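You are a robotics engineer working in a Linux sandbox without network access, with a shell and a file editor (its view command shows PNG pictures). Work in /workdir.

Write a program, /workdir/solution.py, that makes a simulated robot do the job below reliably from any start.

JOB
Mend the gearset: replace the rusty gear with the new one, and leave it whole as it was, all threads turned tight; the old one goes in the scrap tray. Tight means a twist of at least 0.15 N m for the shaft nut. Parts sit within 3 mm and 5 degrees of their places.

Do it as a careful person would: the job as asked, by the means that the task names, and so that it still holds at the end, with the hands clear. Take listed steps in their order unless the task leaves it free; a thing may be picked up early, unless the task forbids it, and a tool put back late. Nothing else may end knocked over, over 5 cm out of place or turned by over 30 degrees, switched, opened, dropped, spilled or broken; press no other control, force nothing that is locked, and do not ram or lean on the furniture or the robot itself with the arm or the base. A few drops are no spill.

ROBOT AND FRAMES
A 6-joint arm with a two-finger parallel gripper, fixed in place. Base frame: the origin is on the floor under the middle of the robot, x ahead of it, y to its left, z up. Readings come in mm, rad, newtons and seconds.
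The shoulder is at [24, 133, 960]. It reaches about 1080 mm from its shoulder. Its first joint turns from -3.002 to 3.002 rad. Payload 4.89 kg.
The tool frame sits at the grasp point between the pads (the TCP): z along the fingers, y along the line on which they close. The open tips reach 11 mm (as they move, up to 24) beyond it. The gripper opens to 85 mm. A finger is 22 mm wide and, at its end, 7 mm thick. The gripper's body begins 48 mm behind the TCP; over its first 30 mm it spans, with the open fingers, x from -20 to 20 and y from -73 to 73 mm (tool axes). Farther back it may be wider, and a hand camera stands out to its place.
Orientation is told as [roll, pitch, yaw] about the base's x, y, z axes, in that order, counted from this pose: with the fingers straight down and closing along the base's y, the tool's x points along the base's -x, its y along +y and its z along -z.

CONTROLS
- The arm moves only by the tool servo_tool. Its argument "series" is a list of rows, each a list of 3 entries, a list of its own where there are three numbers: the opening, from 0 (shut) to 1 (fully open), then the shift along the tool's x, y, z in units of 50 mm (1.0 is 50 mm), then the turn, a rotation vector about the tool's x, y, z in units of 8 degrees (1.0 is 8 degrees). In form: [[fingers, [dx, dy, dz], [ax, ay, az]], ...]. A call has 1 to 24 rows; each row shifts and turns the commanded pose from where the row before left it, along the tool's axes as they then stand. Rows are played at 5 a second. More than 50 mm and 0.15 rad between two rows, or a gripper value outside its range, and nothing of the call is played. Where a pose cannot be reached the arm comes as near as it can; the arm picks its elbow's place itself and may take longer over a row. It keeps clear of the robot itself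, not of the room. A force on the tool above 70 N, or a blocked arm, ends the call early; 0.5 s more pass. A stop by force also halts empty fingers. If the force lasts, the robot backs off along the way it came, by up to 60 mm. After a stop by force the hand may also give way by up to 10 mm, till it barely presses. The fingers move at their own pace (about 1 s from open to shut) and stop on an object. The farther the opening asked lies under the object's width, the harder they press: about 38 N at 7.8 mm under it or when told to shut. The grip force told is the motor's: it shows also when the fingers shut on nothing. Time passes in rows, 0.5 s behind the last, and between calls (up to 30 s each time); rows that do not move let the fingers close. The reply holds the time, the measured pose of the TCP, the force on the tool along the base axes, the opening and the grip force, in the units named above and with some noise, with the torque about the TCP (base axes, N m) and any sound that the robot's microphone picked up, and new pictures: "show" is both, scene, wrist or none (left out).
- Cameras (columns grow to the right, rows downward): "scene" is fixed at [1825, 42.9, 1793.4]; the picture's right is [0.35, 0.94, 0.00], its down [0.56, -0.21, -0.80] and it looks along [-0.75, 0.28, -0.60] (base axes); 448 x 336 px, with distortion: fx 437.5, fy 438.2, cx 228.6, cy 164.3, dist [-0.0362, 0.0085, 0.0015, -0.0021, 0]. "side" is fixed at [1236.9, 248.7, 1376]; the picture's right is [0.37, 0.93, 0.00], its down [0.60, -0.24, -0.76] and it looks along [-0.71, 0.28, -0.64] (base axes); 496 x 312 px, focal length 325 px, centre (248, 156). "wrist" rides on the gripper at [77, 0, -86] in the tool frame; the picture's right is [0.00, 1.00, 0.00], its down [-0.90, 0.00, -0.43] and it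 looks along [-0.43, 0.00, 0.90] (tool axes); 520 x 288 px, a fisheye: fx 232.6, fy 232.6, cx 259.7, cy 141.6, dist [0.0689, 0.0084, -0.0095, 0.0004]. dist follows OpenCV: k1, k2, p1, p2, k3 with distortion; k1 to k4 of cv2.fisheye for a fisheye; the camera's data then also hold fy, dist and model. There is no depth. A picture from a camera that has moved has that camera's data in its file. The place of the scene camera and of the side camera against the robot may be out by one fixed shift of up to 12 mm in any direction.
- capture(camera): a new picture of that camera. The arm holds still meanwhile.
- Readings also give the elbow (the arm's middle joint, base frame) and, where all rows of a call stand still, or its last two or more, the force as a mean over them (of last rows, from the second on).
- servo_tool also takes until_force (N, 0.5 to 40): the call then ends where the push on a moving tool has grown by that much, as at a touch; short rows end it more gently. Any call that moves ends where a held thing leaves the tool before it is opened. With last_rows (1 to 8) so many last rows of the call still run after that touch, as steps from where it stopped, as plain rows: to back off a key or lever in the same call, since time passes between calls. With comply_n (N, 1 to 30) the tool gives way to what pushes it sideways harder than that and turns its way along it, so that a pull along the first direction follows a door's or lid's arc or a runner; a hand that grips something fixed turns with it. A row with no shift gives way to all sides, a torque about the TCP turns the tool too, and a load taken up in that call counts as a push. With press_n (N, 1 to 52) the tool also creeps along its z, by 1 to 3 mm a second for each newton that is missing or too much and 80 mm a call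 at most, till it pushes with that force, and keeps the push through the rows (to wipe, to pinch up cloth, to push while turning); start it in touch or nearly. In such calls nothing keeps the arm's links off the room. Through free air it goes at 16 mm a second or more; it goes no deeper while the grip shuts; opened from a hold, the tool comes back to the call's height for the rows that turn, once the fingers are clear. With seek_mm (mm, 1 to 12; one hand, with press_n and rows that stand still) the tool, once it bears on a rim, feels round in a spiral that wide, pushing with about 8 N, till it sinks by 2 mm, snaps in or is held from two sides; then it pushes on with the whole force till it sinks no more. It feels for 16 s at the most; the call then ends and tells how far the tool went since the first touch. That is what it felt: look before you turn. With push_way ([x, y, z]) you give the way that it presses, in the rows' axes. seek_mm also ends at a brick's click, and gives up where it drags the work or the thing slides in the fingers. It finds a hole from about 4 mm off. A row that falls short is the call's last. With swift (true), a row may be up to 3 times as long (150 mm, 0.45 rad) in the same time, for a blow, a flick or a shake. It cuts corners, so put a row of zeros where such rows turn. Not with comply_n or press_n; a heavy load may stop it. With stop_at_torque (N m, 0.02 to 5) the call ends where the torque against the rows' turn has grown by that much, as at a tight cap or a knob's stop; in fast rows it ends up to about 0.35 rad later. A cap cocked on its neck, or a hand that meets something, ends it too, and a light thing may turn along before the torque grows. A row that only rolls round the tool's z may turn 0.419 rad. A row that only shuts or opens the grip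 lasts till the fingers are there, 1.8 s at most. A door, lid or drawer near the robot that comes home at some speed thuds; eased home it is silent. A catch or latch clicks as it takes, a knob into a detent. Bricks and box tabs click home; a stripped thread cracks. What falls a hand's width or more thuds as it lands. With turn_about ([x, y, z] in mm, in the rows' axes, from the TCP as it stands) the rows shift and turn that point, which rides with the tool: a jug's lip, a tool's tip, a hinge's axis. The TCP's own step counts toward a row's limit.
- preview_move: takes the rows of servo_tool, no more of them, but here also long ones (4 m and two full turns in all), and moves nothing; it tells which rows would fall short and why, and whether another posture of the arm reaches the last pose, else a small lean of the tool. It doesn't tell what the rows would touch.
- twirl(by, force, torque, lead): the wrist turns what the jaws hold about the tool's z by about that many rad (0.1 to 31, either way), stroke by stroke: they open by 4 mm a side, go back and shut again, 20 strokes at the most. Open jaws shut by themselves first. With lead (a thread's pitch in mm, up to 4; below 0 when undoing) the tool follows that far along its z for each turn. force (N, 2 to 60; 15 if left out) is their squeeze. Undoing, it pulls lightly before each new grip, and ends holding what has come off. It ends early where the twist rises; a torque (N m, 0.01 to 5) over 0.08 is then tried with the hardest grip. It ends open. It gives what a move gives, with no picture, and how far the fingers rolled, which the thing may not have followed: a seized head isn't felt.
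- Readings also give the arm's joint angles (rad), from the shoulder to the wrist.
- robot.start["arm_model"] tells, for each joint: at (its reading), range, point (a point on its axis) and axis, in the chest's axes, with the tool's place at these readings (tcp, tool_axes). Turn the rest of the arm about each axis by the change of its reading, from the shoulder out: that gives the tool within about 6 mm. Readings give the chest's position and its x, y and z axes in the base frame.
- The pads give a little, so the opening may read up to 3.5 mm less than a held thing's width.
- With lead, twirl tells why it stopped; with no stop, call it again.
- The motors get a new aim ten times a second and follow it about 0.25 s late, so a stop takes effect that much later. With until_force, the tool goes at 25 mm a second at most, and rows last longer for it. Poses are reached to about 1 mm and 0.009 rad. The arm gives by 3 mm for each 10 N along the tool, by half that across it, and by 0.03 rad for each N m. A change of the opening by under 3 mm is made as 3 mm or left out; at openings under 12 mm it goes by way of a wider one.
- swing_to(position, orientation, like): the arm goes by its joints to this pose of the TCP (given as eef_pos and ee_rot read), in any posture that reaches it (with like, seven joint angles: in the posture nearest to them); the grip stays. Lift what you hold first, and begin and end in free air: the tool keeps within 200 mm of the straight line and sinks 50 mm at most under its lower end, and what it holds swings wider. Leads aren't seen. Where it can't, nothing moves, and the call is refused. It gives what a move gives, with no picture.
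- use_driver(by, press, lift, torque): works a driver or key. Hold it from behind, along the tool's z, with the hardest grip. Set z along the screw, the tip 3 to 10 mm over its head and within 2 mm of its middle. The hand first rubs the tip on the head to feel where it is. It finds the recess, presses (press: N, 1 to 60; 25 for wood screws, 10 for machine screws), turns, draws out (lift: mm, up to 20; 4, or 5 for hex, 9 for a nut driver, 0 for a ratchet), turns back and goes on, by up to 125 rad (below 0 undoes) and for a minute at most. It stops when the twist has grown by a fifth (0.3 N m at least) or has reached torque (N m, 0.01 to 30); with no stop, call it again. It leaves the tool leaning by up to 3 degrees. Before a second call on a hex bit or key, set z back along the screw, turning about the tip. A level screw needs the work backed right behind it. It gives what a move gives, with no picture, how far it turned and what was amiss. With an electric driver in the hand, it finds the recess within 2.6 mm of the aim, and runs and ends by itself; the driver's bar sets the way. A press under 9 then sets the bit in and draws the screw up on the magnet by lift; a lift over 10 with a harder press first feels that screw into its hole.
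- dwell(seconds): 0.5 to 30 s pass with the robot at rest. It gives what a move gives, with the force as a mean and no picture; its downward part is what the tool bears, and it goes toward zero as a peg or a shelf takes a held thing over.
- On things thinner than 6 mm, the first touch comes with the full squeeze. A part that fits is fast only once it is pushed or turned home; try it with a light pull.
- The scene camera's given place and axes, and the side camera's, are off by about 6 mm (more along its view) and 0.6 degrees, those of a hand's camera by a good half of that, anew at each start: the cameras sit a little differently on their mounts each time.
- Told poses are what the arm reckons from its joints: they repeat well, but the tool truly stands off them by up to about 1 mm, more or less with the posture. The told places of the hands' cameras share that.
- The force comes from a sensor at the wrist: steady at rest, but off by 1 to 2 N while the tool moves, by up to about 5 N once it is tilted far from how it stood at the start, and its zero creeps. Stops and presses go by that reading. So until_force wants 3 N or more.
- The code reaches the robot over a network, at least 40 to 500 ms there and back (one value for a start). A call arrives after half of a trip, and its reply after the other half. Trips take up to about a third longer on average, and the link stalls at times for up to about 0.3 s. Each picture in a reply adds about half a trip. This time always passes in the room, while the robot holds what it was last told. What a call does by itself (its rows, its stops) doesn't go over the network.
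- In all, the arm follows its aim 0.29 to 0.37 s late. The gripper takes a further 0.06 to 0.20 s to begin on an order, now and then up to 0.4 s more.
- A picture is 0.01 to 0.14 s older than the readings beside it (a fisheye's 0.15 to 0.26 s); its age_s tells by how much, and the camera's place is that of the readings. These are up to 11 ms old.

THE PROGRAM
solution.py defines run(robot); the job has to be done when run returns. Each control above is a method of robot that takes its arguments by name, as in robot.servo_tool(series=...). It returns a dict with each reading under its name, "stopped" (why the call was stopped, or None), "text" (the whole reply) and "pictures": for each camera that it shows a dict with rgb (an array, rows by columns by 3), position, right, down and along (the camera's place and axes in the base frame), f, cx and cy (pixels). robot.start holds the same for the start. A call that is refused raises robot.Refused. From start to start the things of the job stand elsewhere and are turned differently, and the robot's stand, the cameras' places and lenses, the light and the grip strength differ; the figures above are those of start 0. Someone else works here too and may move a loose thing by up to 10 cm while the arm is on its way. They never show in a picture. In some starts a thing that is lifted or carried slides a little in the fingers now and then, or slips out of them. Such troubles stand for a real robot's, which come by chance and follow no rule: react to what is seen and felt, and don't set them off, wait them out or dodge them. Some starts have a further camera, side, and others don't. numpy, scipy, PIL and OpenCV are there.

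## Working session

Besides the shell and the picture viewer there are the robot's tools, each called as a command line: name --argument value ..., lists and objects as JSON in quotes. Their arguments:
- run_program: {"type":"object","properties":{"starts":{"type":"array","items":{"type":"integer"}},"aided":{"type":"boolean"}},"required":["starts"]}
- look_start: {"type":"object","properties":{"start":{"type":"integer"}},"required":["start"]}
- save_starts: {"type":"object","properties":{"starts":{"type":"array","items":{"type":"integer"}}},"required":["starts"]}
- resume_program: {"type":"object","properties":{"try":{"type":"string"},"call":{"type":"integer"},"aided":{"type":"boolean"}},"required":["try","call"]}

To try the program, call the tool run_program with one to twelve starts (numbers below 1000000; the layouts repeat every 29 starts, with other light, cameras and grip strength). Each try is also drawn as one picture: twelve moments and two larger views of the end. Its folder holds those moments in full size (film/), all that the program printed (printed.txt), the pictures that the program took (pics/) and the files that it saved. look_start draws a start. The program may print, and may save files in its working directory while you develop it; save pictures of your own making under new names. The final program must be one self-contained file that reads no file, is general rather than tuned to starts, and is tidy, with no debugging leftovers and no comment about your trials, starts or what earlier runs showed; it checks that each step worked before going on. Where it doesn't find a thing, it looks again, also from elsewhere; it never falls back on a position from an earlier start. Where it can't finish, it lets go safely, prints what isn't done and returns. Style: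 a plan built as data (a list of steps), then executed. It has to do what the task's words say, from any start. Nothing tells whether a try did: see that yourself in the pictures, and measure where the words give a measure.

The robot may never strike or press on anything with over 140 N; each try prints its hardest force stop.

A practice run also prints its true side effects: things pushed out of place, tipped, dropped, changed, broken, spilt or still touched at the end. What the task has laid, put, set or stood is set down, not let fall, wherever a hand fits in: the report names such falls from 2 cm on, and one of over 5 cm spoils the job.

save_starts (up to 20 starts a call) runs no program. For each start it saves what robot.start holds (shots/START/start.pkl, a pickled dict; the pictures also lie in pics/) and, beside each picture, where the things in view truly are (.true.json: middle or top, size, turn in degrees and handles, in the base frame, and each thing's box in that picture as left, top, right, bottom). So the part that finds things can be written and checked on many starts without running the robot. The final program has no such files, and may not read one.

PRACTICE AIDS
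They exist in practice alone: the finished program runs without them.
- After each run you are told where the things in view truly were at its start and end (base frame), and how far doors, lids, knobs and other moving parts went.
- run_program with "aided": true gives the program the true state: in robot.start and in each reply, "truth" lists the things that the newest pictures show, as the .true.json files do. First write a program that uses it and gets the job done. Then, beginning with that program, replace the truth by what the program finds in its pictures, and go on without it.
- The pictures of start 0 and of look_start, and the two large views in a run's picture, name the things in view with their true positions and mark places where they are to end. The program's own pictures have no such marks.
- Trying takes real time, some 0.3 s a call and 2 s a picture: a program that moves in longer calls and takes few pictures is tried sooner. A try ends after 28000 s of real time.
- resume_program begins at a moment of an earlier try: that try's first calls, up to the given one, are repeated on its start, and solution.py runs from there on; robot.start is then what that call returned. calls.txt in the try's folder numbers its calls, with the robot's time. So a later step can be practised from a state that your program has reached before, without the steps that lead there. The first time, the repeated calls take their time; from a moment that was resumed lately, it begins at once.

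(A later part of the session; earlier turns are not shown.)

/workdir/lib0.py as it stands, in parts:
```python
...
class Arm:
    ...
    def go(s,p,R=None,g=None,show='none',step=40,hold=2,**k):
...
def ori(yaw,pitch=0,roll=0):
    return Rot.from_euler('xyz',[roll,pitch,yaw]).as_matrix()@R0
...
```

run_program --starts '[0]' --aided true

```text
start 0: the program crashed; ended at 99 s after 49 calls; force stops 0; side effects: none; picture: runs/004_start0/film.png
truly, at the start (base frame, mm): small silver gear middle [565.0, 490.0, 753.0], turned 0.0 degrees; new gear middle [301.0, 440.0, 728.0], turned 82.0 degrees; brass synchro ring middle [515.0, 490.0, 767.0], turned 0.0 degrees; large black gear middle [565.0, 490.0, 781.0], turned 0.0 degrees; small black gear middle [515.0, 490.0, 781.0], turned 0.0 degrees; ball bearing middle [515.0, 490.0, 795.0], turned 0.0 degrees; ball bearing middle [565.0, 490.0, 795.0], turned 0.0 degrees; bridge plate middle [540.0, 490.0, 805.0], turned 0.0 degrees; shaft nut middle [515.0, 490.0, 816.0], turned 0.0 degrees; shaft nut middle [565.0, 490.0, 816.0], turned 0.0 degrees; rusty gear middle [515.0, 490.0, 753.0], turned 0.0 degrees; scrap top [833.0, 472.0, 724.0], turned -38.0 degrees
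truly, at the end (base frame, mm): small silver gear middle [565.0, 490.0, 753.0], turned 0.0 degrees; new gear middle [301.0, 440.0, 728.0], turned 82.0 degrees; large black gear middle [565.0, 490.0, 781.0], turned 0.0 degrees; small black gear middle [515.0, 490.0, 781.0], turned 0.0 degrees; ball bearing middle [515.0, 490.0, 795.0], turned 0.0 degrees; ball bearing middle [565.0, 490.0, 795.0], turned 0.0 degrees; bridge plate middle [540.0, 490.0, 805.0], turned 0.0 degrees; shaft nut middle [515.0, 490.0, 818.0], turned 0.0 degrees; shaft nut middle [565.0, 490.0, 816.0], turned 0.0 degrees; rusty gear middle [515.0, 490.0, 753.0], turned 0.0 degrees; scrap top [833.0, 472.0, 724.0], turned -38.0 degrees; gearset leaflet middle [620.0, 790.0, 853.0], turned 11.0 degrees; scrap tray middle [833.0, 472.0, 735.0], turned -38.0 degrees
d in row 8: the force on the tool changed by as much as was asked; the commanded pose now lies on the row's line, as far along as the tool got
    >> ["stopped in row 8: the force on the tool changed by as much as was asked; the commanded pose now lies on the row's line, as far along as the tool got"]
dw | t 60.7 [499.5, 350.5, 744.5] [-0.002, -0.005, 0.002] F [0.16, 0.13, 0.93] T [-0.06, 0.02, 0.0] op 20.3 0.3 
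go [500.0, 350.0, 755.0] | t 62.6 [500.5, 350.2, 754.7] [0.002, 0.004, 0.001] F [0.02, 0.45, 0.1] T [-0.07, 0.01, 0.01] op 0.0 27.3 
go [500.0, 350.0, 725.0] | t 64.7 [500.4, 349.5, 744.1] [0.002, 0.004, 0.001] F [0.1, 0.2, 0.9] T [-0.02, 0.03, 0.01] op 0.0 27.3 stopped in row 8: the force on the tool changed by as much as was asked; the commanded pose now lies on the row's line, as far along as the tool got
    >> ["stopped in row 8: the force on the tool changed by as much as was asked; the commanded pose now lies on the row's line, as far along as the tool got"]
dw | t 65.8 [500.4, 349.4, 744.1] [0.002, 0.004, 0.001] F [-0.03, 0.22, 0.69] T [-0.02, 0.0, 0.01] op 0.0 27.1 
go [500.0, 350.0, 900.0] | t 67.7 [499.4, 351.5, 899.9] [-0.005, 0.004, 0.002] F [-0.47, 0.18, 0.25] T [-0.07, 0.02, -0.01] op 40.0 0.0 
go [515.0, 490.0, 880.0] | t 69.6 [515.8, 489.5, 880.1] [-0.002, -0.004, -0.007] F [0.04, 0.69, 0.1] T [-0.04, -0.01, 0.01] op 40.0 0.1 
go [515.0, 490.0, 837.0] | t 71.2 [515.2, 489.7, 837.3] [-0.002, -0.005, 0.002] F [0.23, 0.59, 0.35] T [-0.07, 0.03, 0.03] op 40.0 0.1 
go [515.0, 490.0, 837.0] | t 72.5 [515.2, 489.6, 837.3] [0.002, 0.004, 0.002] F [0.02, 0.38, 0.4] T [-0.07, 0.02, 0.02] op 40.0 0.0 
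      true shaft nut [515.0, 490.0, 816.0] 0.0 0
      true shaft nut [565.0, 490.0, 816.0] 0.0 0
twirl | t 99.1 [513.9, 489.9, 839.0] [0.004, -0.005, 3.136] F [0.3, 0.19, -0.13] T [-0.01, 0.06, 0.0] op 29.6 0.1 
    >> ['fingers rolled: -6.283', 'strokes: 3']
Traceback (most recent call last):
  File "solution.py", line 58, in run
    r=a.rep('cap',robot.capture(camera='wrist')); truth(r,['nut'])
  File "solution.py", line 12, in rep
    print(tag,'| t',r['t'],r['eef_pos'],r['ee_rot'],'F',r.get('mean force',r['force']),'T',r['ft_torque'],'op',r['opening'],r['grip_force'],r['stopped'] or '')
                    ~^^^^^
KeyError: 't'
```

```bash
cd /workdir; cat $(ls -d runs/* | tail -1)/printed.txt
```

```text
go [500.0, 350.0, 900.0] | t 1.9 [499.0, 350.0, 899.8] [0.002, 0.0, 0.0] F [0.18, 0.75, 0.02] T [-0.01, -0.06, 0.01] op 85.1 0.1 
zero | t 3.0 [499.0, 350.0, 899.8] [0.002, 0.0, 0.0] F [-0.3, 0.0, 0.49] T [-0.01, -0.05, 0.01] op 85.1 0.0 
zero | t 4.2 [499.0, 350.0, 899.8] [0.002, 0.0, 0.0] F [-0.26, -0.02, 0.51] T [0.04, -0.03, 0.01] op 85.1 0.0 
zero | t 5.3 [499.0, 350.0, 899.8] [0.002, 0.0, 0.0] F [-0.28, -0.01, 0.49] T [0.0, -0.07, 0.01] op 85.1 0.2 
x+0.2 | t 6.4 [499.6, 349.5, 899.9] [0.002, 0.0, 0.0] F [-0.3, -0.1, 0.5] T [-0.01, -0.03, -0.01] op 85.1 0.0 
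x+0.2 | t 7.5 [499.6, 349.5, 900.0] [0.002, 0.0, 0.0] F [-0.2, 0.1, 0.5] T [-0.04, -0.02, 0.0] op 85.1 0.1 
x+0.2 | t 8.7 [499.6, 349.5, 900.0] [0.002, 0.0, 0.0] F [-0.4, 0.0, 0.2] T [-0.03, -0.04, 0.0] op 85.1 0.0 
x+0.2 | t 9.8 [499.6, 349.5, 900.0] [0.002, 0.0, 0.0] F [-0.2, 0.2, 0.5] T [-0.06, -0.03, 0.0] op 85.1 0.0 
x-0.2 | t 10.9 [499.6, 349.5, 900.0] [0.002, 0.0, 0.0] F [-0.3, 0.0, 0.2] T [-0.03, -0.04, 0.0] op 85.1 0.0 
x-0.2 | t 12.1 [499.6, 349.5, 900.0] [0.002, 0.0, 0.0] F [-0.3, 0.1, 0.2] T [-0.04, -0.03, -0.01] op 85.1 0.0 
x-0.2 | t 13.2 [499.6, 349.5, 900.0] [0.002, 0.0, 0.0] F [-0.3, 0.0, 0.4] T [-0.03, -0.04, 0.0] op 85.1 0.1 
x-0.2 | t 14.3 [499.6, 349.5, 900.0] [0.002, 0.0, 0.0] F [-0.2, 0.0, 0.4] T [-0.03, -0.02, 0.0] op 85.1 0.0 
y+20 | t 15.4 [499.6, 370.0, 899.9] [0.0, 0.0, 0.0] F [-0.1, -0.2, 0.2] T [0.01, 0.01, 0.01] op 85.1 0.0 
y-20 | t 16.6 [499.8, 349.6, 900.1] [0.002, 0.0, 0.0] F [0.2, 0.7, 0.2] T [-0.12, 0.05, 0.01] op 85.1 0.0 
y+20 | t 17.7 [499.3, 369.6, 900.0] [0.0, 0.0, 0.0] F [0.0, -0.1, 0.1] T [0.0, 0.02, 0.01] op 85.1 0.0 
y-20 | t 18.8 [499.3, 349.5, 900.0] [0.002, 0.0, 0.0] F [0.3, 0.4, 0.3] T [-0.07, 0.07, 0.0] op 85.1 0.1 
y+20 | t 19.9 [499.1, 370.1, 899.8] [0.0, 0.0, 0.002] F [-0.1, -0.1, 0.0] T [-0.02, -0.01, 0.01] op 85.1 0.1 
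y-20 | t 21.1 [499.7, 349.9, 900.0] [0.002, 0.0, 0.0] F [-0.2, 0.4, 0.4] T [-0.07, 0.0, 0.01] op 85.1 0.0 
go [500.0, 350.0, 900.0] | t 22.5 [499.6, 349.9, 899.9] [0.002, 0.0, 0.0] F [0.03, 0.47, 0.09] T [-0.06, -0.02, 0.01] op 85.1 0.0 
go [500.0, 350.0, 900.0] | t 23.8 [500.4, 349.7, 900.0] [-0.007, 0.003, 0.0] F [-0.1, 0.53, -0.01] T [-0.08, -0.03, -0.01] op 85.1 0.1 
go [500.0, 350.0, 900.0] | t 25.2 [499.7, 350.0, 900.1] [0.001, 0.0, 0.0] F [0.07, 0.65, 0.04] T [-0.1, 0.02, -0.01] op 85.1 0.0 
go [500.0, 350.0, 900.0] | t 26.5 [499.7, 350.0, 900.0] [0.001, 0.0, 0.0] F [0.12, 0.65, 0.05] T [-0.1, 0.02, -0.01] op 85.1 0.1 
go [500.0, 350.0, 755.0] | t 29.0 [500.9, 350.5, 755.3] [0.001, 0.0, 0.0] F [0.27, 0.29, 0.23] T [-0.06, 0.0, 0.01] op 85.1 0.0 
go [500.0, 350.0, 725.0] | t 32.6 [499.4, 350.8, 731.0] [0.001, 0.0, 0.0] F [-0.2, 0.4, 1.1] T [-0.1, -0.03, 0.01] op 85.1 0.6 stopped in row 15: the force on the tool changed by as much as was asked; the commanded pose now lies on the row's line, as far along as the tool got
    >> ["stopped in row 15: the force on the tool changed by as much as was asked; the commanded pose now lies on the row's line, as far along as the tool got"]
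dw | t 33.6 [499.4, 350.8, 731.0] [0.001, 0.0, 0.0] F [-0.04, 0.24, 0.95] T [-0.04, 0.01, 0.01] op 85.1 0.2 
go [500.0, 350.0, 755.0] | t 35.6 [500.1, 349.8, 755.0] [0.001, 0.0, 0.0] F [-0.33, 0.28, 0.31] T [-0.08, -0.03, 0.01] op 65.3 0.0 
go [500.0, 350.0, 725.0] | t 38.4 [500.3, 349.8, 737.7] [0.001, 0.0, 0.0] F [-0.1, 0.3, 1.0] T [-0.04, -0.03, 0.01] op 65.3 0.1 stopped in row 11: the force on the tool changed by as much as was asked; the commanded pose now lies on the row's line, as far along as the tool got
    >> ["stopped in row 11: the force on the tool changed by as much as was asked; the commanded pose now lies on the row's line, as far along as the tool got"]
dw | t 39.5 [500.3, 349.8, 737.7] [0.001, 0.0, 0.0] F [-0.07, 0.2, 0.88] T [-0.05, 0.02, 0.01] op 65.3 0.1 
go [500.0, 350.0, 755.0] | t 41.4 [500.1, 349.8, 755.1] [0.001, 0.0, 0.0] F [-0.24, 0.15, -0.06] T [-0.06, -0.03, -0.01] op 55.2 0.1 
go [500.0, 350.0, 725.0] | t 44.0 [499.7, 349.9, 740.1] [0.001, 0.0, 0.002] F [0.3, 0.4, 1.3] T [-0.06, 0.01, 0.01] op 55.2 0.1 stopped in row 10: the force on the tool changed by as much as was asked; the commanded pose now lies on the row's line, as far along as the tool got
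    >> ["stopped in row 10: the force on the tool changed by as much as was asked; the commanded pose now lies on the row's line, as far along as the tool got"]
dw | t 45.1 [499.7, 349.9, 740.1] [0.001, 0.0, 0.0] F [0.14, 0.04, 1.09] T [-0.04, 0.03, 0.02] op 55.2 0.1 
go [500.0, 350.0, 755.0] | t 47.0 [499.9, 349.9, 754.7] [0.001, 0.0, 0.0] F [-0.24, 0.19, -0.24] T [-0.05, -0.01, 0.0] op 42.4 0.0 
go [500.0, 350.0, 725.0] | t 49.3 [500.2, 350.0, 742.4] [0.001, 0.0, 0.0] F [0.1, 0.2, 1.0] T [-0.06, 0.04, 0.0] op 42.4 0.1 stopped in row 9: the force on the tool changed by as much as was asked; the commanded pose now lies on the row's line, as far along as the tool got
    >> ["stopped in row 9: the force on the tool changed by as much as was asked; the commanded pose now lies on the row's line, as far along as the tool got"]
dw | t 50.3 [500.2, 350.1, 742.4] [0.001, 0.0, 0.002] F [0.12, 0.24, 1.04] T [-0.1, 0.04, 0.01] op 42.4 0.0 
go [500.0, 350.0, 755.0] | t 52.3 [500.2, 349.9, 755.0] [0.001, 0.0, 0.002] F [-0.06, 0.18, 0.03] T [-0.04, -0.01, 0.0] op 34.4 0.0 
go [500.0, 350.0, 725.0] | t 54.5 [500.2, 349.6, 743.3] [-0.001, 0.0, 0.0] F [0.0, 0.5, 0.9] T [-0.08, -0.01, 0.01] op 34.4 0.1 stopped in row 9: the force on the tool changed by as much as was asked; the commanded pose now lies on the row's line, as far along as the tool got
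    >> ["stopped in row 9: the force on the tool changed by as much as was asked; the commanded pose now lies on the row's line, as far along as the tool got"]
dw | t 55.6 [500.2, 349.6, 743.3] [0.001, 0.0, 0.002] F [0.16, 0.3, 0.66] T [-0.05, 0.03, 0.01] op 34.4 0.0 
go [500.0, 350.0, 755.0] | t 57.5 [499.2, 350.0, 754.9] [-0.002, -0.005, -0.007] F [0.08, 0.4, 0.07] T [-0.06, 0.03, 0.02] op 20.3 0.0 
go [500.0, 350.0, 725.0] | t 59.6 [499.6, 350.5, 744.5] [-0.002, -0.004, 0.002] F [0.3, 0.3, 0.9] T [-0.06, 0.04, 0.0] op 20.3 0.1 stopped in row 8: the force on the tool changed by as much as was asked; the commanded pose now lies on the row's line, as far along as the tool got
    >> ["stopped in row 8: the force on the tool changed by as much as was asked; the commanded pose now lies on the row's line, as far along as the tool got"]
dw | t 60.7 [499.5, 350.5, 744.5] [-0.002, -0.005, 0.002] F [0.16, 0.13, 0.93] T [-0.06, 0.02, 0.0] op 20.3 0.3 
go [500.0, 350.0, 755.0] | t 62.6 [500.5, 350.2, 754.7] [0.002, 0.004, 0.001] F [0.02, 0.45, 0.1] T [-0.07, 0.01, 0.01] op 0.0 27.3 
go [500.0, 350.0, 725.0] | t 64.7 [500.4, 349.5, 744.1] [0.002, 0.004, 0.001] F [0.1, 0.2, 0.9] T [-0.02, 0.03, 0.01] op 0.0 27.3 stopped in row 8: the force on the tool changed by as much as was asked; the commanded pose now lies on the row's line, as far along as the tool got
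    >> ["stopped in row 8: the force on the tool changed by as much as was asked; the commanded pose now lies on the row's line, as far along as the tool got"]
dw | t 65.8 [500.4, 349.4, 744.1] [0.002, 0.004, 0.001] F [-0.03, 0.22, 0.69] T [-0.02, 0.0, 0.01] op 0.0 27.1 
go [500.0, 350.0, 900.0] | t 67.7 [499.4, 351.5, 899.9] [-0.005, 0.004, 0.002] F [-0.47, 0.18, 0.25] T [-0.07, 0.02, -0.01] op 40.0 0.0 
go [515.0, 490.0, 880.0] | t 69.6 [515.8, 489.5, 880.1] [-0.002, -0.004, -0.007] F [0.04, 0.69, 0.1] T [-0.04, -0.01, 0.01] op 40.0 0.1 
go [515.0, 490.0, 837.0] | t 71.2 [515.2, 489.7, 837.3] [-0.002, -0.005, 0.002] F [0.23, 0.59, 0.35] T [-0.07, 0.03, 0.03] op 40.0 0.1 
go [515.0, 490.0, 837.0] | t 72.5 [515.2, 489.6, 837.3] [0.002, 0.004, 0.002] F [0.02, 0.38, 0.4] T [-0.07, 0.02, 0.02] op 40.0 0.0 
      true shaft nut [515.0, 490.0, 816.0] 0.0 0
      true shaft nut [565.0, 490.0, 816.0] 0.0 0
twirl | t 99.1 [513.9, 489.9, 839.0] [0.004, -0.005, 3.136] F [0.3, 0.19, -0.13] T [-0.01, 0.06, 0.0] op 29.6 0.1 
    >> ['fingers rolled: -6.283', 'strokes: 3']
Traceback (most recent call last):
  File "solution.py", line 58, in run
    r=a.rep('cap',robot.capture(camera='wrist')); truth(r,['nut'])
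  File "solution.py", line 12, in rep
    print(tag,'| t',r['t'],r['eef_pos'],r['ee_rot'],'F',r.get('mean force',r['force']),'T',r['ft_torque'],'op',r['opening'],r['grip_force'],r['stopped'] or '')
                    ~^^^^^
KeyError: 't'
```

```bash
cd /workdir; cat lib0.py > solution.py; cat >> solution.py <<'E'
def run(robot):
    a=Arm(robot); R=ori(0)
    a.go([500,350,900],R)
    rng=np.random.default_rng(0)
    for st in (0.5,1,2,2.5,3,4,6,10,20):
        res=[]
        for k in range(6):
            d=rng.normal(size=3)*[1,1,0]*0.3
            rows=[[1,list(d),Z],[1,list(-d-np.array([0,0,3*st/50*0.5])),Z],[1,[0,0,-3*st/50*0.5],Z]]+[[1,[0,0,st/50],Z]]*3
            r=robot.servo_tool(series=rows)
            res.append(r['eef_pos']+r['ee_rot'])
        res=np.array(res); print('step',st,'mean',res.mean(0).round(3),'sd',res.std(0).round(3))
    for k in range(16):
        r=robot.servo_tool(series=[[1,[-0.3/50,0,0],Z]]); print(r['eef_pos'],r['ee_rot'],r['joint angles'])
    for k in range(16):
        r=robot.servo_tool(series=[[1,[0,0.3/50,0],Z]]); print(r['eef_pos'],r['ee_rot'],r['joint angles'])
    for k in range(12):
        r=robot.servo_tool(series=[[1,Z,[0.002/np.radians(8),0,0]]]); print(r['eef_pos'],r['ee_rot'],r['joint angles'])
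    r=robot.capture(camera='wrist'); print(r.keys(), r['text'])
E
```

```text
(no output)
```

run_program --starts '[0]' --aided true

```text
start 0: the program ran to its end; ended at 147 s after 100 calls; force stops 0; side effects: none; picture: runs/005_start0/film.png
truly, at the start (base frame, mm): small silver gear middle [565.0, 490.0, 753.0], turned 0.0 degrees; new gear middle [301.0, 440.0, 728.0], turned 82.0 degrees; brass synchro ring middle [515.0, 490.0, 767.0], turned 0.0 degrees; large black gear middle [565.0, 490.0, 781.0], turned 0.0 degrees; small black gear middle [515.0, 490.0, 781.0], turned 0.0 degrees; ball bearing middle [515.0, 490.0, 795.0], turned 0.0 degrees; ball bearing middle [565.0, 490.0, 795.0], turned 0.0 degrees; bridge plate middle [540.0, 490.0, 805.0], turned 0.0 degrees; shaft nut middle [515.0, 490.0, 816.0], turned 0.0 degrees; shaft nut middle [565.0, 490.0, 816.0], turned 0.0 degrees; rusty gear middle [515.0, 490.0, 753.0], turned 0.0 degrees; scrap top [833.0, 472.0, 724.0], turned -38.0 degrees
truly, at the end (base frame, mm): small silver gear middle [565.0, 490.0, 753.0], turned 0.0 degrees; new gear middle [301.0, 440.0, 728.0], turned 82.0 degrees; brass synchro ring middle [515.0, 490.0, 767.0], turned 0.0 degrees; large black gear middle [565.0, 490.0, 781.0], turned 0.0 degrees; small black gear middle [515.0, 490.0, 781.0], turned 0.0 degrees; ball bearing middle [515.0, 490.0, 795.0], turned 0.0 degrees; ball bearing middle [565.0, 490.0, 795.0], turned 0.0 degrees; bridge plate middle [540.0, 490.0, 805.0], turned 0.0 degrees; shaft nut middle [515.0, 490.0, 816.0], turned 0.0 degrees; shaft nut middle [565.0, 490.0, 816.0], turned 0.0 degrees; rusty gear middle [515.0, 490.0, 753.0], turned 0.0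 degrees; scrap top [833.0, 472.0, 724.0], turned -38.0 degrees; scrap tray middle [833.0, 472.0, 735.0], turned -38.0 degrees
 0.0, 1.871, 2.175, 1.569, 0.426]
[504.4, 350.0, 901.2] [0.002, 0.0, 0.0] [0.428, 0.302, 0.0, 1.871, 2.175, 1.569, 0.426]
[504.7, 350.8, 901.1] [0.002, 0.0, 0.0] [0.429, 0.304, 0.0, 1.869, 2.173, 1.569, 0.428]
[504.7, 350.8, 901.1] [0.002, 0.0, 0.0] [0.429, 0.304, 0.0, 1.869, 2.175, 1.569, 0.428]
[504.7, 350.8, 901.1] [0.002, 0.0, 0.0] [0.429, 0.304, 0.0, 1.869, 2.175, 1.569, 0.428]
[504.3, 352.1, 901.0] [0.002, 0.0, 0.0] [0.431, 0.305, 0.0, 1.868, 2.173, 1.569, 0.429]
[504.4, 351.8, 901.1] [0.002, 0.0, 0.0] [0.431, 0.305, 0.0, 1.869, 2.173, 1.569, 0.429]
[504.4, 351.8, 901.0] [0.002, 0.0, 0.0] [0.431, 0.305, 0.0, 1.869, 2.173, 1.569, 0.429]
[504.7, 352.8, 901.0] [0.002, 0.0, 0.0] [0.431, 0.307, 0.0, 1.866, 2.173, 1.569, 0.431]
[504.7, 352.8, 901.0] [0.002, 0.0, 0.0] [0.431, 0.307, 0.0, 1.866, 2.173, 1.569, 0.431]
[504.7, 352.8, 901.0] [0.002, 0.0, 0.0] [0.431, 0.307, 0.0, 1.866, 2.173, 1.569, 0.431]
[504.7, 352.8, 901.0] [0.002, 0.0, 0.0] [0.431, 0.307, 0.0, 1.866, 2.173, 1.569, 0.431]
[504.5, 353.7, 901.2] [0.002, 0.0, 0.0] [0.435, 0.307, 0.0, 1.866, 2.173, 1.569, 0.433]
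[504.5, 353.7, 901.2] [0.002, 0.0, 0.0] [0.435, 0.307, 0.0, 1.866, 2.173, 1.569, 0.433]
[504.5, 353.7, 901.2] [0.002, 0.0, 0.0] [0.435, 0.307, 0.0, 1.866, 2.173, 1.569, 0.433]
[504.4, 354.6, 901.3] [0.002, 0.0, 0.0] [0.435, 0.309, 0.0, 1.862, 2.171, 1.569, 0.435]
[504.4, 354.6, 901.3] [0.002, 0.0, 0.0] [0.435, 0.309, 0.0, 1.862, 2.171, 1.569, 0.435]
[504.5, 354.7, 901.3] [-0.007, 0.003, 0.0] [0.438, 0.312, 0.0, 1.857, 2.162, 1.576, 0.438]
[504.5, 354.7, 901.3] [-0.007, 0.003, 0.0] [0.438, 0.312, 0.0, 1.857, 2.162, 1.576, 0.436]
[504.5, 354.7, 901.3] [-0.007, 0.003, 0.0] [0.438, 0.312, 0.0, 1.857, 2.162, 1.576, 0.436]
[504.5, 354.7, 901.3] [-0.007, 0.003, 0.0] [0.438, 0.312, 0.0, 1.857, 2.162, 1.576, 0.436]
[504.5, 354.7, 901.3] [-0.007, 0.003, 0.0] [0.438, 0.312, 0.0, 1.857, 2.162, 1.576, 0.436]
[504.3, 354.9, 901.3] [-0.016, 0.0, 0.0] [0.442, 0.312, 0.0, 1.855, 2.162, 1.585, 0.442]
[504.4, 354.8, 901.4] [-0.014, 0.0, 0.0] [0.442, 0.312, 0.0, 1.855, 2.162, 1.585, 0.442]
[504.4, 354.9, 901.4] [-0.014, 0.0, 0.0] [0.442, 0.312, 0.0, 1.855, 2.162, 1.585, 0.442]
[504.4, 354.9, 901.4] [-0.014, 0.0, 0.0] [0.442, 0.312, 0.0, 1.855, 2.162, 1.585, 0.442]
[504.3, 355.0, 901.3] [-0.023, 0.003, 0.0] [0.445, 0.316, 0.0, 1.848, 2.152, 1.59, 0.445]
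[504.4, 354.9, 901.3] [-0.023, 0.003, 0.0] [0.445, 0.316, 0.0, 1.848, 2.152, 1.59, 0.443]
dict_keys(['stopped', 'text', 'taken', 'truth', 'pictures']) taken
```

```bash
cd /workdir; head -12 $(ls -d runs/* | tail -1)/printed.txt
```

```text
go [500.0, 350.0, 900.0] | t 1.9 [498.9, 349.7, 900.0] [0.002, 0.0, 0.0] F [0.18, 0.76, 0.01] T [-0.04, -0.05, 0.02] op 85.1 0.1 
step 0.5 mean [4.99483e+02 3.49800e+02 9.00500e+02 2.00000e-03 0.00000e+00 0.00000e+00] sd [0.297 0.252 0.383 0.    0.    0.   ]
step 1 mean [4.99233e+02 3.49617e+02 9.00867e+02 2.00000e-03 0.00000e+00 0.00000e+00] sd [0.094 0.134 0.111 0.    0.    0.   ]
step 2 mean [4.99333e+02 3.49667e+02 9.00850e+02 2.00000e-03 0.00000e+00 0.00000e+00] sd [0.111 0.137 0.189 0.    0.    0.   ]
step 2.5 mean [4.99483e+02 3.49833e+02 9.01150e+02 2.00000e-03 0.00000e+00 0.00000e+00] sd [0.177 0.075 0.222 0.    0.    0.   ]
step 3 mean [4.99467e+02 3.49917e+02 9.01300e+02 2.00000e-03 0.00000e+00 0.00000e+00] sd [0.075 0.121 0.216 0.    0.    0.   ]
step 4 mean [4.99317e+02 3.49717e+02 9.01267e+02 2.00000e-03 0.00000e+00 0.00000e+00] sd [0.069 0.157 0.137 0.    0.    0.   ]
step 6 mean [4.99333e+02 3.49850e+02 9.01333e+02 2.00000e-03 0.00000e+00 0.00000e+00] sd [0.189 0.126 0.189 0.    0.    0.   ]
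step 10 mean [4.99467e+02 3.49983e+02 9.01250e+02 2.00000e-03 0.00000e+00 0.00000e+00] sd [0.047 0.177 0.18  0.    0.    0.   ]
step 20 mean [4.99533e+02 3.49850e+02 9.01333e+02 2.00000e-03 0.00000e+00 0.00000e+00] sd [0.189 0.112 0.189 0.    0.    0.   ]
[499.5, 349.9, 901.2] [0.002, 0.0, 0.0] [0.431, 0.295, 0.0, 1.883, 2.178, 1.569, 0.429]
[499.5, 349.9, 901.2] [0.002, 0.0, 0.0] [0.431, 0.295, 0.0, 1.883, 2.178, 1.569, 0.429]
```

```bash
cd /workdir; cat > lib0.py <<'E'
import numpy as np, pickle
from scipy.spatial.transform import Rotation as Rot
R0=np.diag([-1.,1.,-1.])
Z=[0,0,0]
def tip(w): return float(np.interp(w,[0,20,34,42,55,65,85],[24.2,24.4,23.3,22.4,20.1,17.7,11]))
class Arm:
    def __init__(s,robot):
        s.r=robot; s.last=robot.start; s.g=min(1,robot.start['opening']/85); s.out=[]; s.p,s.R=s.pose()
    def pose(s):
        return np.array(s.last['eef_pos']),Rot.from_euler('xyz',s.last['ee_rot']).as_matrix()@R0
    def rep(s,tag,r):
        s.last=r; s.out.append((tag,r))
        print(tag,'| t',r['t'],r['eef_pos'],r['ee_rot'],'F',r.get('mean force',r['force']),'T',r['ft_torque'],'op',r['opening'],r['grip_force'],(r['stopped'] or '')[:150])
        ex=[l for l in r['text'].split('\n') if l.split(':')[0] not in ('t','eef_pos','ee_rot','force','mean force','ft_torque','opening','grip_force','joint angles','elbow','chest position','chest axes',"joints allow a turn about the tool's z of") and not l.startswith('stopped in row')]
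        if ex: print('    >>',ex)
        return r
    def sync(s): s.p,s.R=s.pose()
    def go(s,p,R=None,g=None,show='none',step=40,hold=0,**k):
        if g is not None: s.g=g/85
        p0,Ra=s.p,s.R; p=np.array(p,float)
        if R is None: R=Ra
        rv=Rot.from_matrix(Ra.T@R).as_rotvec(); L=np.linalg.norm(p-p0)
        pe=p-(p-p0)/L*4 if L>8 and step>4 else p
        n=int(max(1,np.ceil(np.linalg.norm(pe-p0)/step),np.ceil(np.linalg.norm(rv)/(0.14 if np.linalg.norm(rv[:2])>.02 or L>1 else .14))))
        rows=[];Rc=Ra
        for i in range(n):
            rows.append([s.g,list(Rc.T@(pe-p0)/n/50),list(rv/n/np.radians(8))]); Rc=Rc@Rot.from_rotvec(rv/n).as_matrix()
        if pe is not p: rows.append([s.g,list(Rc.T@(p-pe)/50),Z])
        rows+= [[s.g,Z,Z]]*hold
        for i in range(0,len(rows),24):
            r=s.r.servo_tool(series=rows[i:i+24],show=show if i+24>=len(rows) else 'none',**k)
            if r['stopped']: break
        s.rep('go %s'%np.round(p,1).tolist(),r)
        s.p=np.array(r['eef_pos']) if (r['stopped'] or L>2.5) else p
        s.R=R
        return r
    def grip(s,g,show='none'):
        s.g=g/85
        return s.rep('grip %g'%g,s.r.servo_tool(series=[[s.g,Z,Z]]*3,show=show))
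    def cap(s,c='wrist',names=None):
        r=s.r.capture(camera=c); s.out.append(('cap',r))
        if names: truth(r,names)
        return r
def ori(yaw,pitch=0,roll=0):
    return Rot.from_euler('xyz',[roll,pitch,yaw]).as_matrix()@R0
def truth(r,names=None):
    for t in r.get('truth',[]):
        if names is None or any(n in t['name'] for n in names): print('      true',t['name'],t.get('centre'),t.get('yaw'),t.get('tilt'))
E
cat lib0.py > solution.py; cat >> solution.py <<'E'
def run(robot):
  try:
    a=Arm(robot); R=ori(0)
    for x,px in ((515,460),(565,500)):
        a.go([x,490,880],R,g=36)
        a.go([x,490,838],R,show='wrist'); 
        for i in range(12):
            r=a.rep('twirl',robot.twirl(by=-6.28 if x==515 else -31,force=30,lead=-1.75)); a.sync()
            print(r['joint angles'], r.get("joints allow a turn about the tool's z of"))
            a.cap(names=['nut'])
            if r['grip_force']>3: break
        a.g=(r['opening']-5)/85
        a.go(a.p+[0,0,30],show='wrist'); truth(a.last,['nut'])
        j=a.last['joint angles']
        yaw=a.last['ee_rot'][2]
        a.go([px,370,880],ori(yaw/2)); a.go([px,370,790],R,show='wrist')
        a.go([px,370,740],step=4,until_force=4); a.grip(36); a.go(a.p+[0,0,50],show='wrist'); truth(a.last,['nut'])
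        a.go([px,370,880])
    a.go([540,490,880],R,g=45,show='wrist')
  finally:
    pickle.dump(a.out,open('out.pkl','wb'))
E
```

```text
(no output)
```

run_program --starts '[0]' --aided true

```text
start 0: the program ran to its end; ended at 421 s after 37 calls; force stops 0; side effects: none; picture: runs/006_start0/film.png
truly, at the start (base frame, mm): small silver gear middle [565.0, 490.0, 753.0], turned 0.0 degrees; new gear middle [301.0, 440.0, 728.0], turned 82.0 degrees; brass synchro ring middle [515.0, 490.0, 767.0], turned 0.0 degrees; large black gear middle [565.0, 490.0, 781.0], turned 0.0 degrees; small black gear middle [515.0, 490.0, 781.0], turned 0.0 degrees; ball bearing middle [515.0, 490.0, 795.0], turned 0.0 degrees; ball bearing middle [565.0, 490.0, 795.0], turned 0.0 degrees; bridge plate middle [540.0, 490.0, 805.0], turned 0.0 degrees; shaft nut middle [515.0, 490.0, 816.0], turned 0.0 degrees; shaft nut middle [565.0, 490.0, 816.0], turned 0.0 degrees; rusty gear middle [515.0, 490.0, 753.0], turned 0.0 degrees; scrap top [833.0, 472.0, 724.0], turned -38.0 degrees
truly, at the end (base frame, mm): small silver gear middle [565.0, 490.0, 753.0], turned 0.0 degrees; new gear middle [301.0, 440.0, 728.0], turned 82.0 degrees; large black gear middle [565.0, 490.0, 781.0], turned 0.0 degrees; small black gear middle [515.0, 490.0, 781.0], turned 0.0 degrees; ball bearing middle [515.0, 490.0, 795.0], turned 0.0 degrees; ball bearing middle [565.0, 490.0, 795.0], turned 0.0 degrees; bridge plate middle [540.0, 490.0, 805.0], turned 0.0 degrees; shaft nut middle [460.0, 370.0, 726.0], turned 176.0 degrees; shaft nut middle [501.0, 370.0, 726.0], turned 177.0 degrees; rusty gear middle [515.0, 490.0, 753.0], turned 0.0 degrees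; scrap top [833.0, 472.0, 724.0], turned -38.0 degrees; gearset leaflet middle [620.0, 790.0, 853.0], turned 11.0 degrees; scrap tray middle [833.0, 472.0, 735.0], turned -38.0 degrees
 [0.02, 0.08, 0.01] op 35.5 0.2 
twirl | t 291.1 [563.9, 489.5, 842.9] [-0.012, -0.009, 3.14] F [0.43, 0.02, 0.44] T [-0.01, 0.08, 0.01] op 29.6 0.0 
    >> ['fingers rolled: -15.708', 'strokes: 6']
[0.574, 0.656, 0.0, 1.487, 2.143, 1.555, -2.566] None
      true shaft nut [460.0, 370.0, 726.0] 176.0 0
      true shaft nut [565.0, 490.0, 820.0] 179.0 0
twirl | t 356.1 [564.5, 489.9, 846.4] [0.002, -0.012, 3.135] F [0.59, 0.49, -0.17] T [-0.07, 0.11, 0.01] op 29.6 0.0 
    >> ['fingers rolled: -12.566', 'strokes: 5']
[0.578, 0.658, 0.0, 1.468, 2.115, 1.566, -2.559] None
      true shaft nut [460.0, 370.0, 726.0] 176.0 0
      true shaft nut [565.0, 490.0, 823.0] 178.0 0
twirl | t 404.1 [565.0, 489.9, 853.8] [0.009, -0.012, 3.133] F [0.9, 0.4, -0.4] T [-0.06, 0.15, 0.01] op 19.5 38.2 it has come off its thread and is still held
    >> ['fingers rolled: -9.425', 'strokes: 4', 'stopped: it has come off its thread and is still held']
[0.579, 0.651, 0.0, 1.456, 2.093, 1.571, -2.553] None
      true shaft nut [460.0, 370.0, 726.0] 176.0 0
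      true shaft nut [565.0, 490.0, 831.0] -4.0 1
go [565.0, 489.9, 883.8] | t 405.3 [564.9, 490.0, 884.4] [0.009, -0.012, 3.133] F [0.9, 0.4, -0.2] T [-0.06, 0.14, 0.01] op 19.5 19.8 
      true shaft nut [460.0, 370.0, 726.0] 176.0 0
      true shaft nut [565.0, 490.0, 861.0] -4.0 1
go [500.0, 370.0, 880.0] | t 408.6 [500.2, 370.0, 879.8] [0.003, -0.002, 1.567] F [0.7, 0.5, 0.2] T [-0.07, 0.13, 0.02] op 19.5 19.6 
go [500.0, 370.0, 790.0] | t 412.0 [500.3, 370.1, 789.0] [0.004, 0.004, 0.004] F [0.4, 0.4, 0.3] T [-0.05, 0.07, 0.01] op 19.5 20.1 
go [500.0, 370.0, 740.0] | t 415.1 [500.6, 370.1, 749.3] [0.002, 0.004, 0.005] F [0.6, 0.4, 0.4] T [-0.05, 0.12, 0.01] op 19.5 20.1 stopped in row 13: the force on the tool changed by as much as was asked; the commanded pose now lies on the row's line, as far along as the tool got
grip 36 | t 416.9 [500.6, 370.1, 749.3] [0.004, 0.004, 0.005] F [0.66, 0.32, 0.39] T [-0.03, 0.13, 0.01] op 35.5 0.1 
go [500.6, 370.1, 799.3] | t 418.2 [500.5, 369.9, 800.4] [0.004, 0.004, 0.005] F [0.5, 0.7, -0.4] T [-0.11, 0.1, -0.01] op 35.5 0.0 
      true shaft nut [460.0, 370.0, 726.0] 176.0 0
      true shaft nut [501.0, 370.0, 726.0] 177.0 0
go [500.0, 370.0, 880.0] | t 419.5 [499.6, 370.2, 879.4] [0.004, 0.004, 0.005] F [0.8, 0.4, 0.0] T [-0.06, 0.13, 0.0] op 35.5 0.1 
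go [540.0, 490.0, 880.0] | t 421.3 [540.2, 489.5, 879.5] [0.002, 0.003, -0.003] F [0.3, 0.0, 0.4] T [-0.02, 0.06, 0.01] op 44.8 0.1
```

```bash
cd /workdir; head -60 $(ls -d runs/* | tail -1)/printed.txt
```

```text
go [515.0, 490.0, 880.0] | t 2.5 [514.7, 490.0, 879.5] [0.0, 0.0, 0.0] F [0.1, -0.3, 0.2] T [0.04, 0.02, 0.01] op 36.0 0.1 
go [515.0, 490.0, 838.0] | t 3.6 [514.9, 489.8, 838.7] [0.002, 0.0, 0.0] F [0.0, 0.2, 0.7] T [-0.03, 0.01, 0.02] op 36.0 0.1 
twirl | t 30.2 [514.6, 489.7, 840.4] [-0.004, -0.002, 3.136] F [0.32, 0.22, 0.39] T [-0.03, 0.05, 0.01] op 29.6 0.1 
    >> ['fingers rolled: -6.283', 'strokes: 3']
[0.62, 0.592, 0.0, 1.607, 2.199, 1.566, -2.517] None
      true shaft nut [515.0, 490.0, 818.0] 0.0 0
      true shaft nut [565.0, 490.0, 816.0] 0.0 0
twirl | t 65.5 [514.2, 490.0, 842.2] [0.002, -0.007, 3.131] F [0.19, 0.56, -0.01] T [-0.08, 0.03, 0.01] op 29.6 0.0 
    >> ['fingers rolled: -6.283', 'strokes: 3']
[0.62, 0.592, 0.0, 1.599, 2.183, 1.567, -2.51] None
      true shaft nut [515.0, 490.0, 819.0] -1.0 0
      true shaft nut [565.0, 490.0, 816.0] 0.0 0
twirl | t 100.5 [514.5, 489.9, 843.6] [0.01, -0.01, 3.124] F [0.06, 0.39, -0.09] T [-0.04, 0.03, 0.0] op 29.6 0.0 
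    >> ['fingers rolled: -6.283', 'strokes: 3']
[0.621, 0.593, 0.0, 1.59, 2.169, 1.573, -2.503] None
      true shaft nut [515.0, 490.0, 821.0] -2.0 0
      true shaft nut [565.0, 490.0, 816.0] 0.0 0
twirl | t 135.6 [514.7, 489.9, 844.9] [0.007, -0.007, 3.124] F [-0.16, 0.25, 0.14] T [-0.03, -0.03, 0.0] op 29.6 0.1 
    >> ['fingers rolled: -6.283', 'strokes: 3']
[0.621, 0.59, 0.0, 1.593, 2.173, 1.573, -2.503] None
      true shaft nut [515.0, 490.0, 822.0] -3.0 0
      true shaft nut [565.0, 490.0, 816.0] 0.0 0
twirl | t 170.9 [513.8, 489.9, 846.5] [0.009, -0.002, 3.117] F [-0.24, 0.33, 0.19] T [-0.02, -0.03, -0.01] op 29.1 0.0 
    >> ['fingers rolled: -6.283', 'strokes: 3']
[0.623, 0.586, 0.0, 1.597, 2.176, 1.576, -2.492] None
      true shaft nut [515.0, 490.0, 824.0] -5.0 0
      true shaft nut [565.0, 490.0, 816.0] 0.0 0
twirl | t 203.6 [514.2, 489.9, 852.4] [0.005, 0.006, 3.11] F [-0.3, 0.2, -0.2] T [-0.02, -0.05, 0.02] op 19.5 37.7 it has come off its thread and is still held
    >> ['fingers rolled: -6.283', 'strokes: 3', 'stopped: it has come off its thread and is still held']
[0.625, 0.576, 0.0, 1.597, 2.175, 1.58, -2.485] None
      true shaft nut [515.0, 490.0, 830.0] -6.0 1
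      true shaft nut [565.0, 490.0, 816.0] 0.0 0
go [514.2, 489.9, 882.4] | t 204.8 [514.6, 489.9, 882.2] [0.007, 0.005, 3.11] F [0.1, 0.0, -0.2] T [-0.02, 0.02, 0.01] op 19.5 20.0 
      true shaft nut [515.0, 490.0, 860.0] -6.0 1
      true shaft nut [565.0, 490.0, 816.0] 0.0 0
go [460.0, 370.0, 880.0] | t 208.1 [460.5, 370.2, 880.9] [-0.003, 0.004, 1.557] F [0.4, 0.8, -0.1] T [-0.1, 0.06, 0.0] op 19.5 20.0 
go [460.0, 370.0, 790.0] | t 211.5 [460.9, 370.4, 789.9] [-0.002, 0.003, 0.002] F [0.4, 0.1, 0.2] T [0.0, 0.05, 0.01] op 19.5 20.1 
go [460.0, 370.0, 740.0] | t 214.7 [459.7, 370.5, 748.8] [-0.002, 0.003, 0.002] F [0.0, 0.4, 1.0] T [-0.08, 0.0, 0.01] op 19.5 20.0 stopped in row 13: the force on the tool changed by as much as was asked; the commanded pose now lies on the row's line, as far along as the tool got
grip 36 | t 216.4 [459.7, 370.5, 748.8] [-0.002, 0.003, 0.002] F [0.26, 0.59, 0.3] T [-0.1, 0.0, 0.01] op 35.5 0.1 
go [459.7, 370.5, 798.8] | t 217.7 [459.6, 370.3, 798.6] [0.0, 0.0, 0.002] F [0.2, 0.1, -0.1] T [-0.01, 0.03, -0.01] op 35.5 0.1 
      true shaft nut [460.0, 370.0, 726.0] 176.0 0
      true shaft nut [565.0, 490.0, 816.0] 0.0 0
go [460.0, 370.0, 880.0] | t 219.1 [459.7, 369.6, 880.5] [0.0, 0.0, 0.002] F [0.0, 0.2, -0.3] T [-0.02, 0.02, 0.02] op 35.5 0.0 
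go [565.0, 490.0, 880.0] | t 220.8 [564.8, 490.3, 879.5] [-0.002, 0.002, 0.003] F [-0.1, 0.3, 0.2] T [-0.05, 0.0, 0.01] op 35.5 0.0 
go [565.0, 490.0, 838.0] | t 221.9 [565.1, 490.3, 838.6] [-0.002, 0.0, 0.002] F [0.6, 0.0, 1.0] T [0.02, 0.08, 0.01] op 35.5 0.2 
twirl | t 291.1 [563.9, 489.5, 842.9] [-0.012, -0.009, 3.14] F [0.43, 0.02, 0.44] T [-0.01, 0.08, 0.01] op 29.6 0.0 
    >> ['fingers rolled: -15.708', 'strokes: 6']
[0.574, 0.656, 0.0, 1.487, 2.143, 1.555, -2.566] None
      true shaft nut [460.0, 370.0, 726.0] 176.0 0
      true shaft nut [565.0, 490.0, 820.0] 179.0 0
twirl | t 356.1 [564.5, 489.9, 846.4] [0.002, -0.012, 3.135] F [0.59, 0.49, -0.17] T [-0.07, 0.11, 0.01] op 29.6 0.0 
    >> ['fingers rolled: -12.566', 'strokes: 5']
[0.578, 0.658, 0.0, 1.468, 2.115, 1.566, -2.559] None
      true shaft nut [460.0, 370.0, 726.0] 176.0 0
      true shaft nut [565.0, 490.0, 823.0] 178.0 0
twirl | t 404.1 [565.0, 489.9, 853.8] [0.009, -0.012, 3.133] F [0.9, 0.4, -0.4] T [-0.06, 0.15, 0.01] op 19.5 38.2 it has come off its thread and is still held
    >> ['fingers rolled: -9.425', 'strokes: 4', 'stopped: it has come off its thread and is still held']
[0.579, 0.651, 0.0, 1.456, 2.093, 1.571, -2.553] None
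      true shaft nut [460.0, 370.0, 726.0] 176.0 0
      true shaft nut [565.0, 490.0, 831.0] -4.0 1
```

```bash
cd /workdir; tail -3 runs/006_start0/calls.txt; cat lib0.py > solution.py; cat >> solution.py <<'E'
def run(robot):
  try:
    a=Arm(robot); R=ori(0)
    a.go([540,470,860],ori(np.pi/2,-0.5),g=85); a.go([540,440,835],show='wrist')
    a.go([540,470,880],ori(0.3)); a.go([565,490,880],R);a.go([565,490,860],R,show='wrist')
    parts=[('bridge',540,20,801,809.5,(570,370)),('bearing',515,35,789,801,(630,370)),('bearing',565,35,789,801,(690,370)),
      ('small black',515,43,773,789,(460,305)),('large black',565,55,773,789,(540,305)),('ring',515,42,761,773,(620,305)),('rusty',515,57,745,761,(700,305))]
    for n,x,w,z0,z1,park in parts:
        a.go([x,490,880],R,g=min(85,w+14))
        zt=z0+2.5+tip(w)
        a.go([x,490,zt+15],R,show='wrist')
        a.go([x,490,zt],R,step=4,until_force=5)
        a.grip(w-8,show='wrist')
        a.go(a.p+[0,0,10],step=2.5,hold=3)
        a.go([x,490,825+tip(w)+10],step=8,hold=3,show='wrist'); truth(a.last,[n])
        a.go([x,490,880])
        a.go([*park,880]); a.go([*park,720+2.5+tip(w)+8])
        a.go([*park,720+tip(w)-4],step=3,until_force=4); a.grip(min(85,w+14)); a.go(a.p+[0,0,30],show='wrist'); truth(a.last,[n])
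        a.go([*park,880])
    a.go([540,470,860],ori(np.pi/2,-0.5),g=85); a.go([540,440,835],show='wrist')
    a.go([540,434,814],ori(np.pi/2,-0.7),show='wrist')
    a.go([540,470,880],ori(0.3)); a.go([565,490,880],R);a.go([565,490,850],R,show='wrist')
    a.go([600,340,900],ori(np.pi/2),show='both')
  finally:
    pickle.dump(a.out,open('out.pkl','wb'))
E
```

```text
35 418.2 s servo_tool
36 419.5 s servo_tool
37 421.3 s servo_tool
```

resume_program --try "006_start0" --call 37 --aided true

```text
start 0: the program ran to its end; ended at 603 s after 103 calls; force stops 0; side effects: none; picture: runs/007_start0/film.png
truly, at the start (base frame, mm): small silver gear middle [565.0, 490.0, 753.0], turned 0.0 degrees; new gear middle [301.0, 440.0, 728.0], turned 82.0 degrees; brass synchro ring middle [515.0, 490.0, 767.0], turned 0.0 degrees; large black gear middle [565.0, 490.0, 781.0], turned 0.0 degrees; small black gear middle [515.0, 490.0, 781.0], turned 0.0 degrees; ball bearing middle [515.0, 490.0, 795.0], turned 0.0 degrees; ball bearing middle [565.0, 490.0, 795.0], turned 0.0 degrees; bridge plate middle [540.0, 490.0, 805.0], turned 0.0 degrees; shaft nut middle [515.0, 490.0, 816.0], turned 0.0 degrees; shaft nut middle [565.0, 490.0, 816.0], turned 0.0 degrees; rusty gear middle [515.0, 490.0, 753.0], turned 0.0 degrees; scrap top [833.0, 472.0, 724.0], turned -38.0 degrees
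truly, at the end (base frame, mm): small silver gear middle [565.0, 490.0, 753.0], turned 0.0 degrees; new gear middle [301.0, 440.0, 728.0], turned 82.0 degrees; gear spacer middle [565.0, 490.0, 767.0], turned 0.0 degrees; brass synchro ring middle [620.0, 305.0, 726.0], turned 0.0 degrees; large black gear middle [540.0, 305.0, 728.0], turned 0.0 degrees; small black gear middle [461.0, 305.0, 728.0], turned 0.0 degrees; ball bearing middle [630.0, 370.0, 726.0], turned 0.0 degrees; ball bearing middle [690.0, 369.0, 726.0], turned 0.0 degrees; bridge plate middle [570.0, 370.0, 725.0], turned 0.0 degrees; shaft nut middle [460.0, 370.0, 726.0], turned 176.0 degrees; shaft nut middle [501.0, 370.0, 726.0], turned 177.0 degrees; rusty gear middle [699.0, 305.0, 728.0], turned 0.0 degrees; scrap top [833.0, 472.0, 724.0], turned -38.0 degrees; scrap tray middle [833.0, 472.0, 735.0], turned -38.0 degrees
tool got
grip 49 | t 571.8 [515.6, 489.9, 771.8] [-0.003, -0.005, 0.004] F [1.33, 0.14, 0.49] T [-0.07, 0.16, 0.02] op 56.8 37.4 
go [516.1, 489.8, 781.7] | t 574.0 [515.7, 489.5, 780.7] [-0.003, -0.005, 0.004] F [0.79, 0.61, -3.02] T [-0.09, 0.11, 0.0] op 56.8 37.0 
go [515.0, 490.0, 854.6] | t 577.3 [514.7, 491.0, 855.8] [-0.003, -0.005, 0.004] F [0.74, 0.57, -2.93] T [-0.08, 0.12, 0.01] op 56.8 37.0 
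      true rusty gear [514.0, 491.0, 837.0] 0.0 0
go [515.0, 490.0, 880.0] | t 578.5 [514.5, 490.1, 879.9] [-0.003, -0.005, 0.004] F [1.1, 0.8, -2.6] T [-0.13, 0.15, 0.0] op 56.8 37.5 
go [700.0, 305.0, 880.0] | t 580.8 [701.2, 305.2, 880.4] [-0.002, 0.0, 0.004] F [0.6, 1.0, -2.9] T [-0.15, 0.09, 0.02] op 56.8 37.7 
go [700.0, 305.0, 750.1] | t 582.5 [700.1, 305.3, 750.5] [-0.002, 0.0, 0.004] F [0.9, 0.9, -1.7] T [-0.14, 0.13, 0.02] op 56.8 36.9 
go [700.0, 305.0, 735.6] | t 583.8 [700.2, 305.3, 746.8] [-0.002, 0.0, 0.004] F [0.8, 0.7, -1.9] T [-0.1, 0.09, 0.02] op 56.8 37.1 stopped in row 4: the force on the tool changed by as much as was asked; the commanded pose now lies on the row's line, as far along as the tool got
grip 71 | t 585.6 [700.1, 305.3, 746.8] [-0.002, 0.0, 0.004] F [0.66, 0.59, -0.05] T [-0.09, 0.08, 0.03] op 71.5 0.2 
go [700.2, 305.3, 776.8] | t 586.7 [699.9, 305.1, 776.5] [-0.002, 0.0, 0.004] F [0.6, 0.6, -0.5] T [-0.1, 0.1, -0.01] op 71.5 0.1 
      true rusty gear [699.0, 305.0, 728.0] 0.0 0
go [700.0, 305.0, 880.0] | t 588.2 [699.6, 305.5, 880.1] [-0.002, 0.0, 0.004] F [0.7, 0.9, -0.2] T [-0.13, 0.1, 0.0] op 71.5 0.0 
go [540.0, 470.0, 860.0] | t 591.6 [539.2, 469.5, 859.4] [-0.007, -0.494, 1.574] F [2.0, 0.2, 0.9] T [-0.04, 0.26, 0.11] op 85.1 0.1 
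go [540.0, 440.0, 835.0] | t 592.7 [540.0, 440.0, 835.2] [-0.005, -0.496, 1.573] F [2.0, 0.7, 1.3] T [-0.15, 0.26, 0.13] op 85.1 0.1 
go [540.0, 434.0, 814.0] | t 594.1 [540.7, 434.1, 813.6] [-0.004, -0.695, 1.578] F [2.3, 0.5, 1.3] T [-0.14, 0.26, 0.19] op 85.1 0.1 
go [540.0, 470.0, 880.0] | t 597.2 [539.5, 469.5, 880.1] [-0.004, -0.003, 0.304] F [0.8, 0.6, -0.1] T [-0.1, 0.12, 0.0] op 85.1 0.1 
go [565.0, 490.0, 880.0] | t 598.8 [565.1, 490.6, 880.5] [-0.005, 0.0, 0.003] F [0.3, 0.4, 0.3] T [-0.07, 0.04, 0.0] op 85.1 0.0 
go [565.0, 490.0, 850.0] | t 599.9 [564.8, 489.8, 849.5] [-0.005, -0.002, 0.003] F [0.7, 0.7, 0.3] T [-0.12, 0.11, 0.01] op 85.1 0.1 
go [600.0, 340.0, 900.0] | t 603.2 [600.0, 340.5, 900.4] [-0.004, -0.002, 1.575] F [0.7, 0.9, 0.3] T [-0.14, 0.11, 0.01] op 85.1 0.0
```

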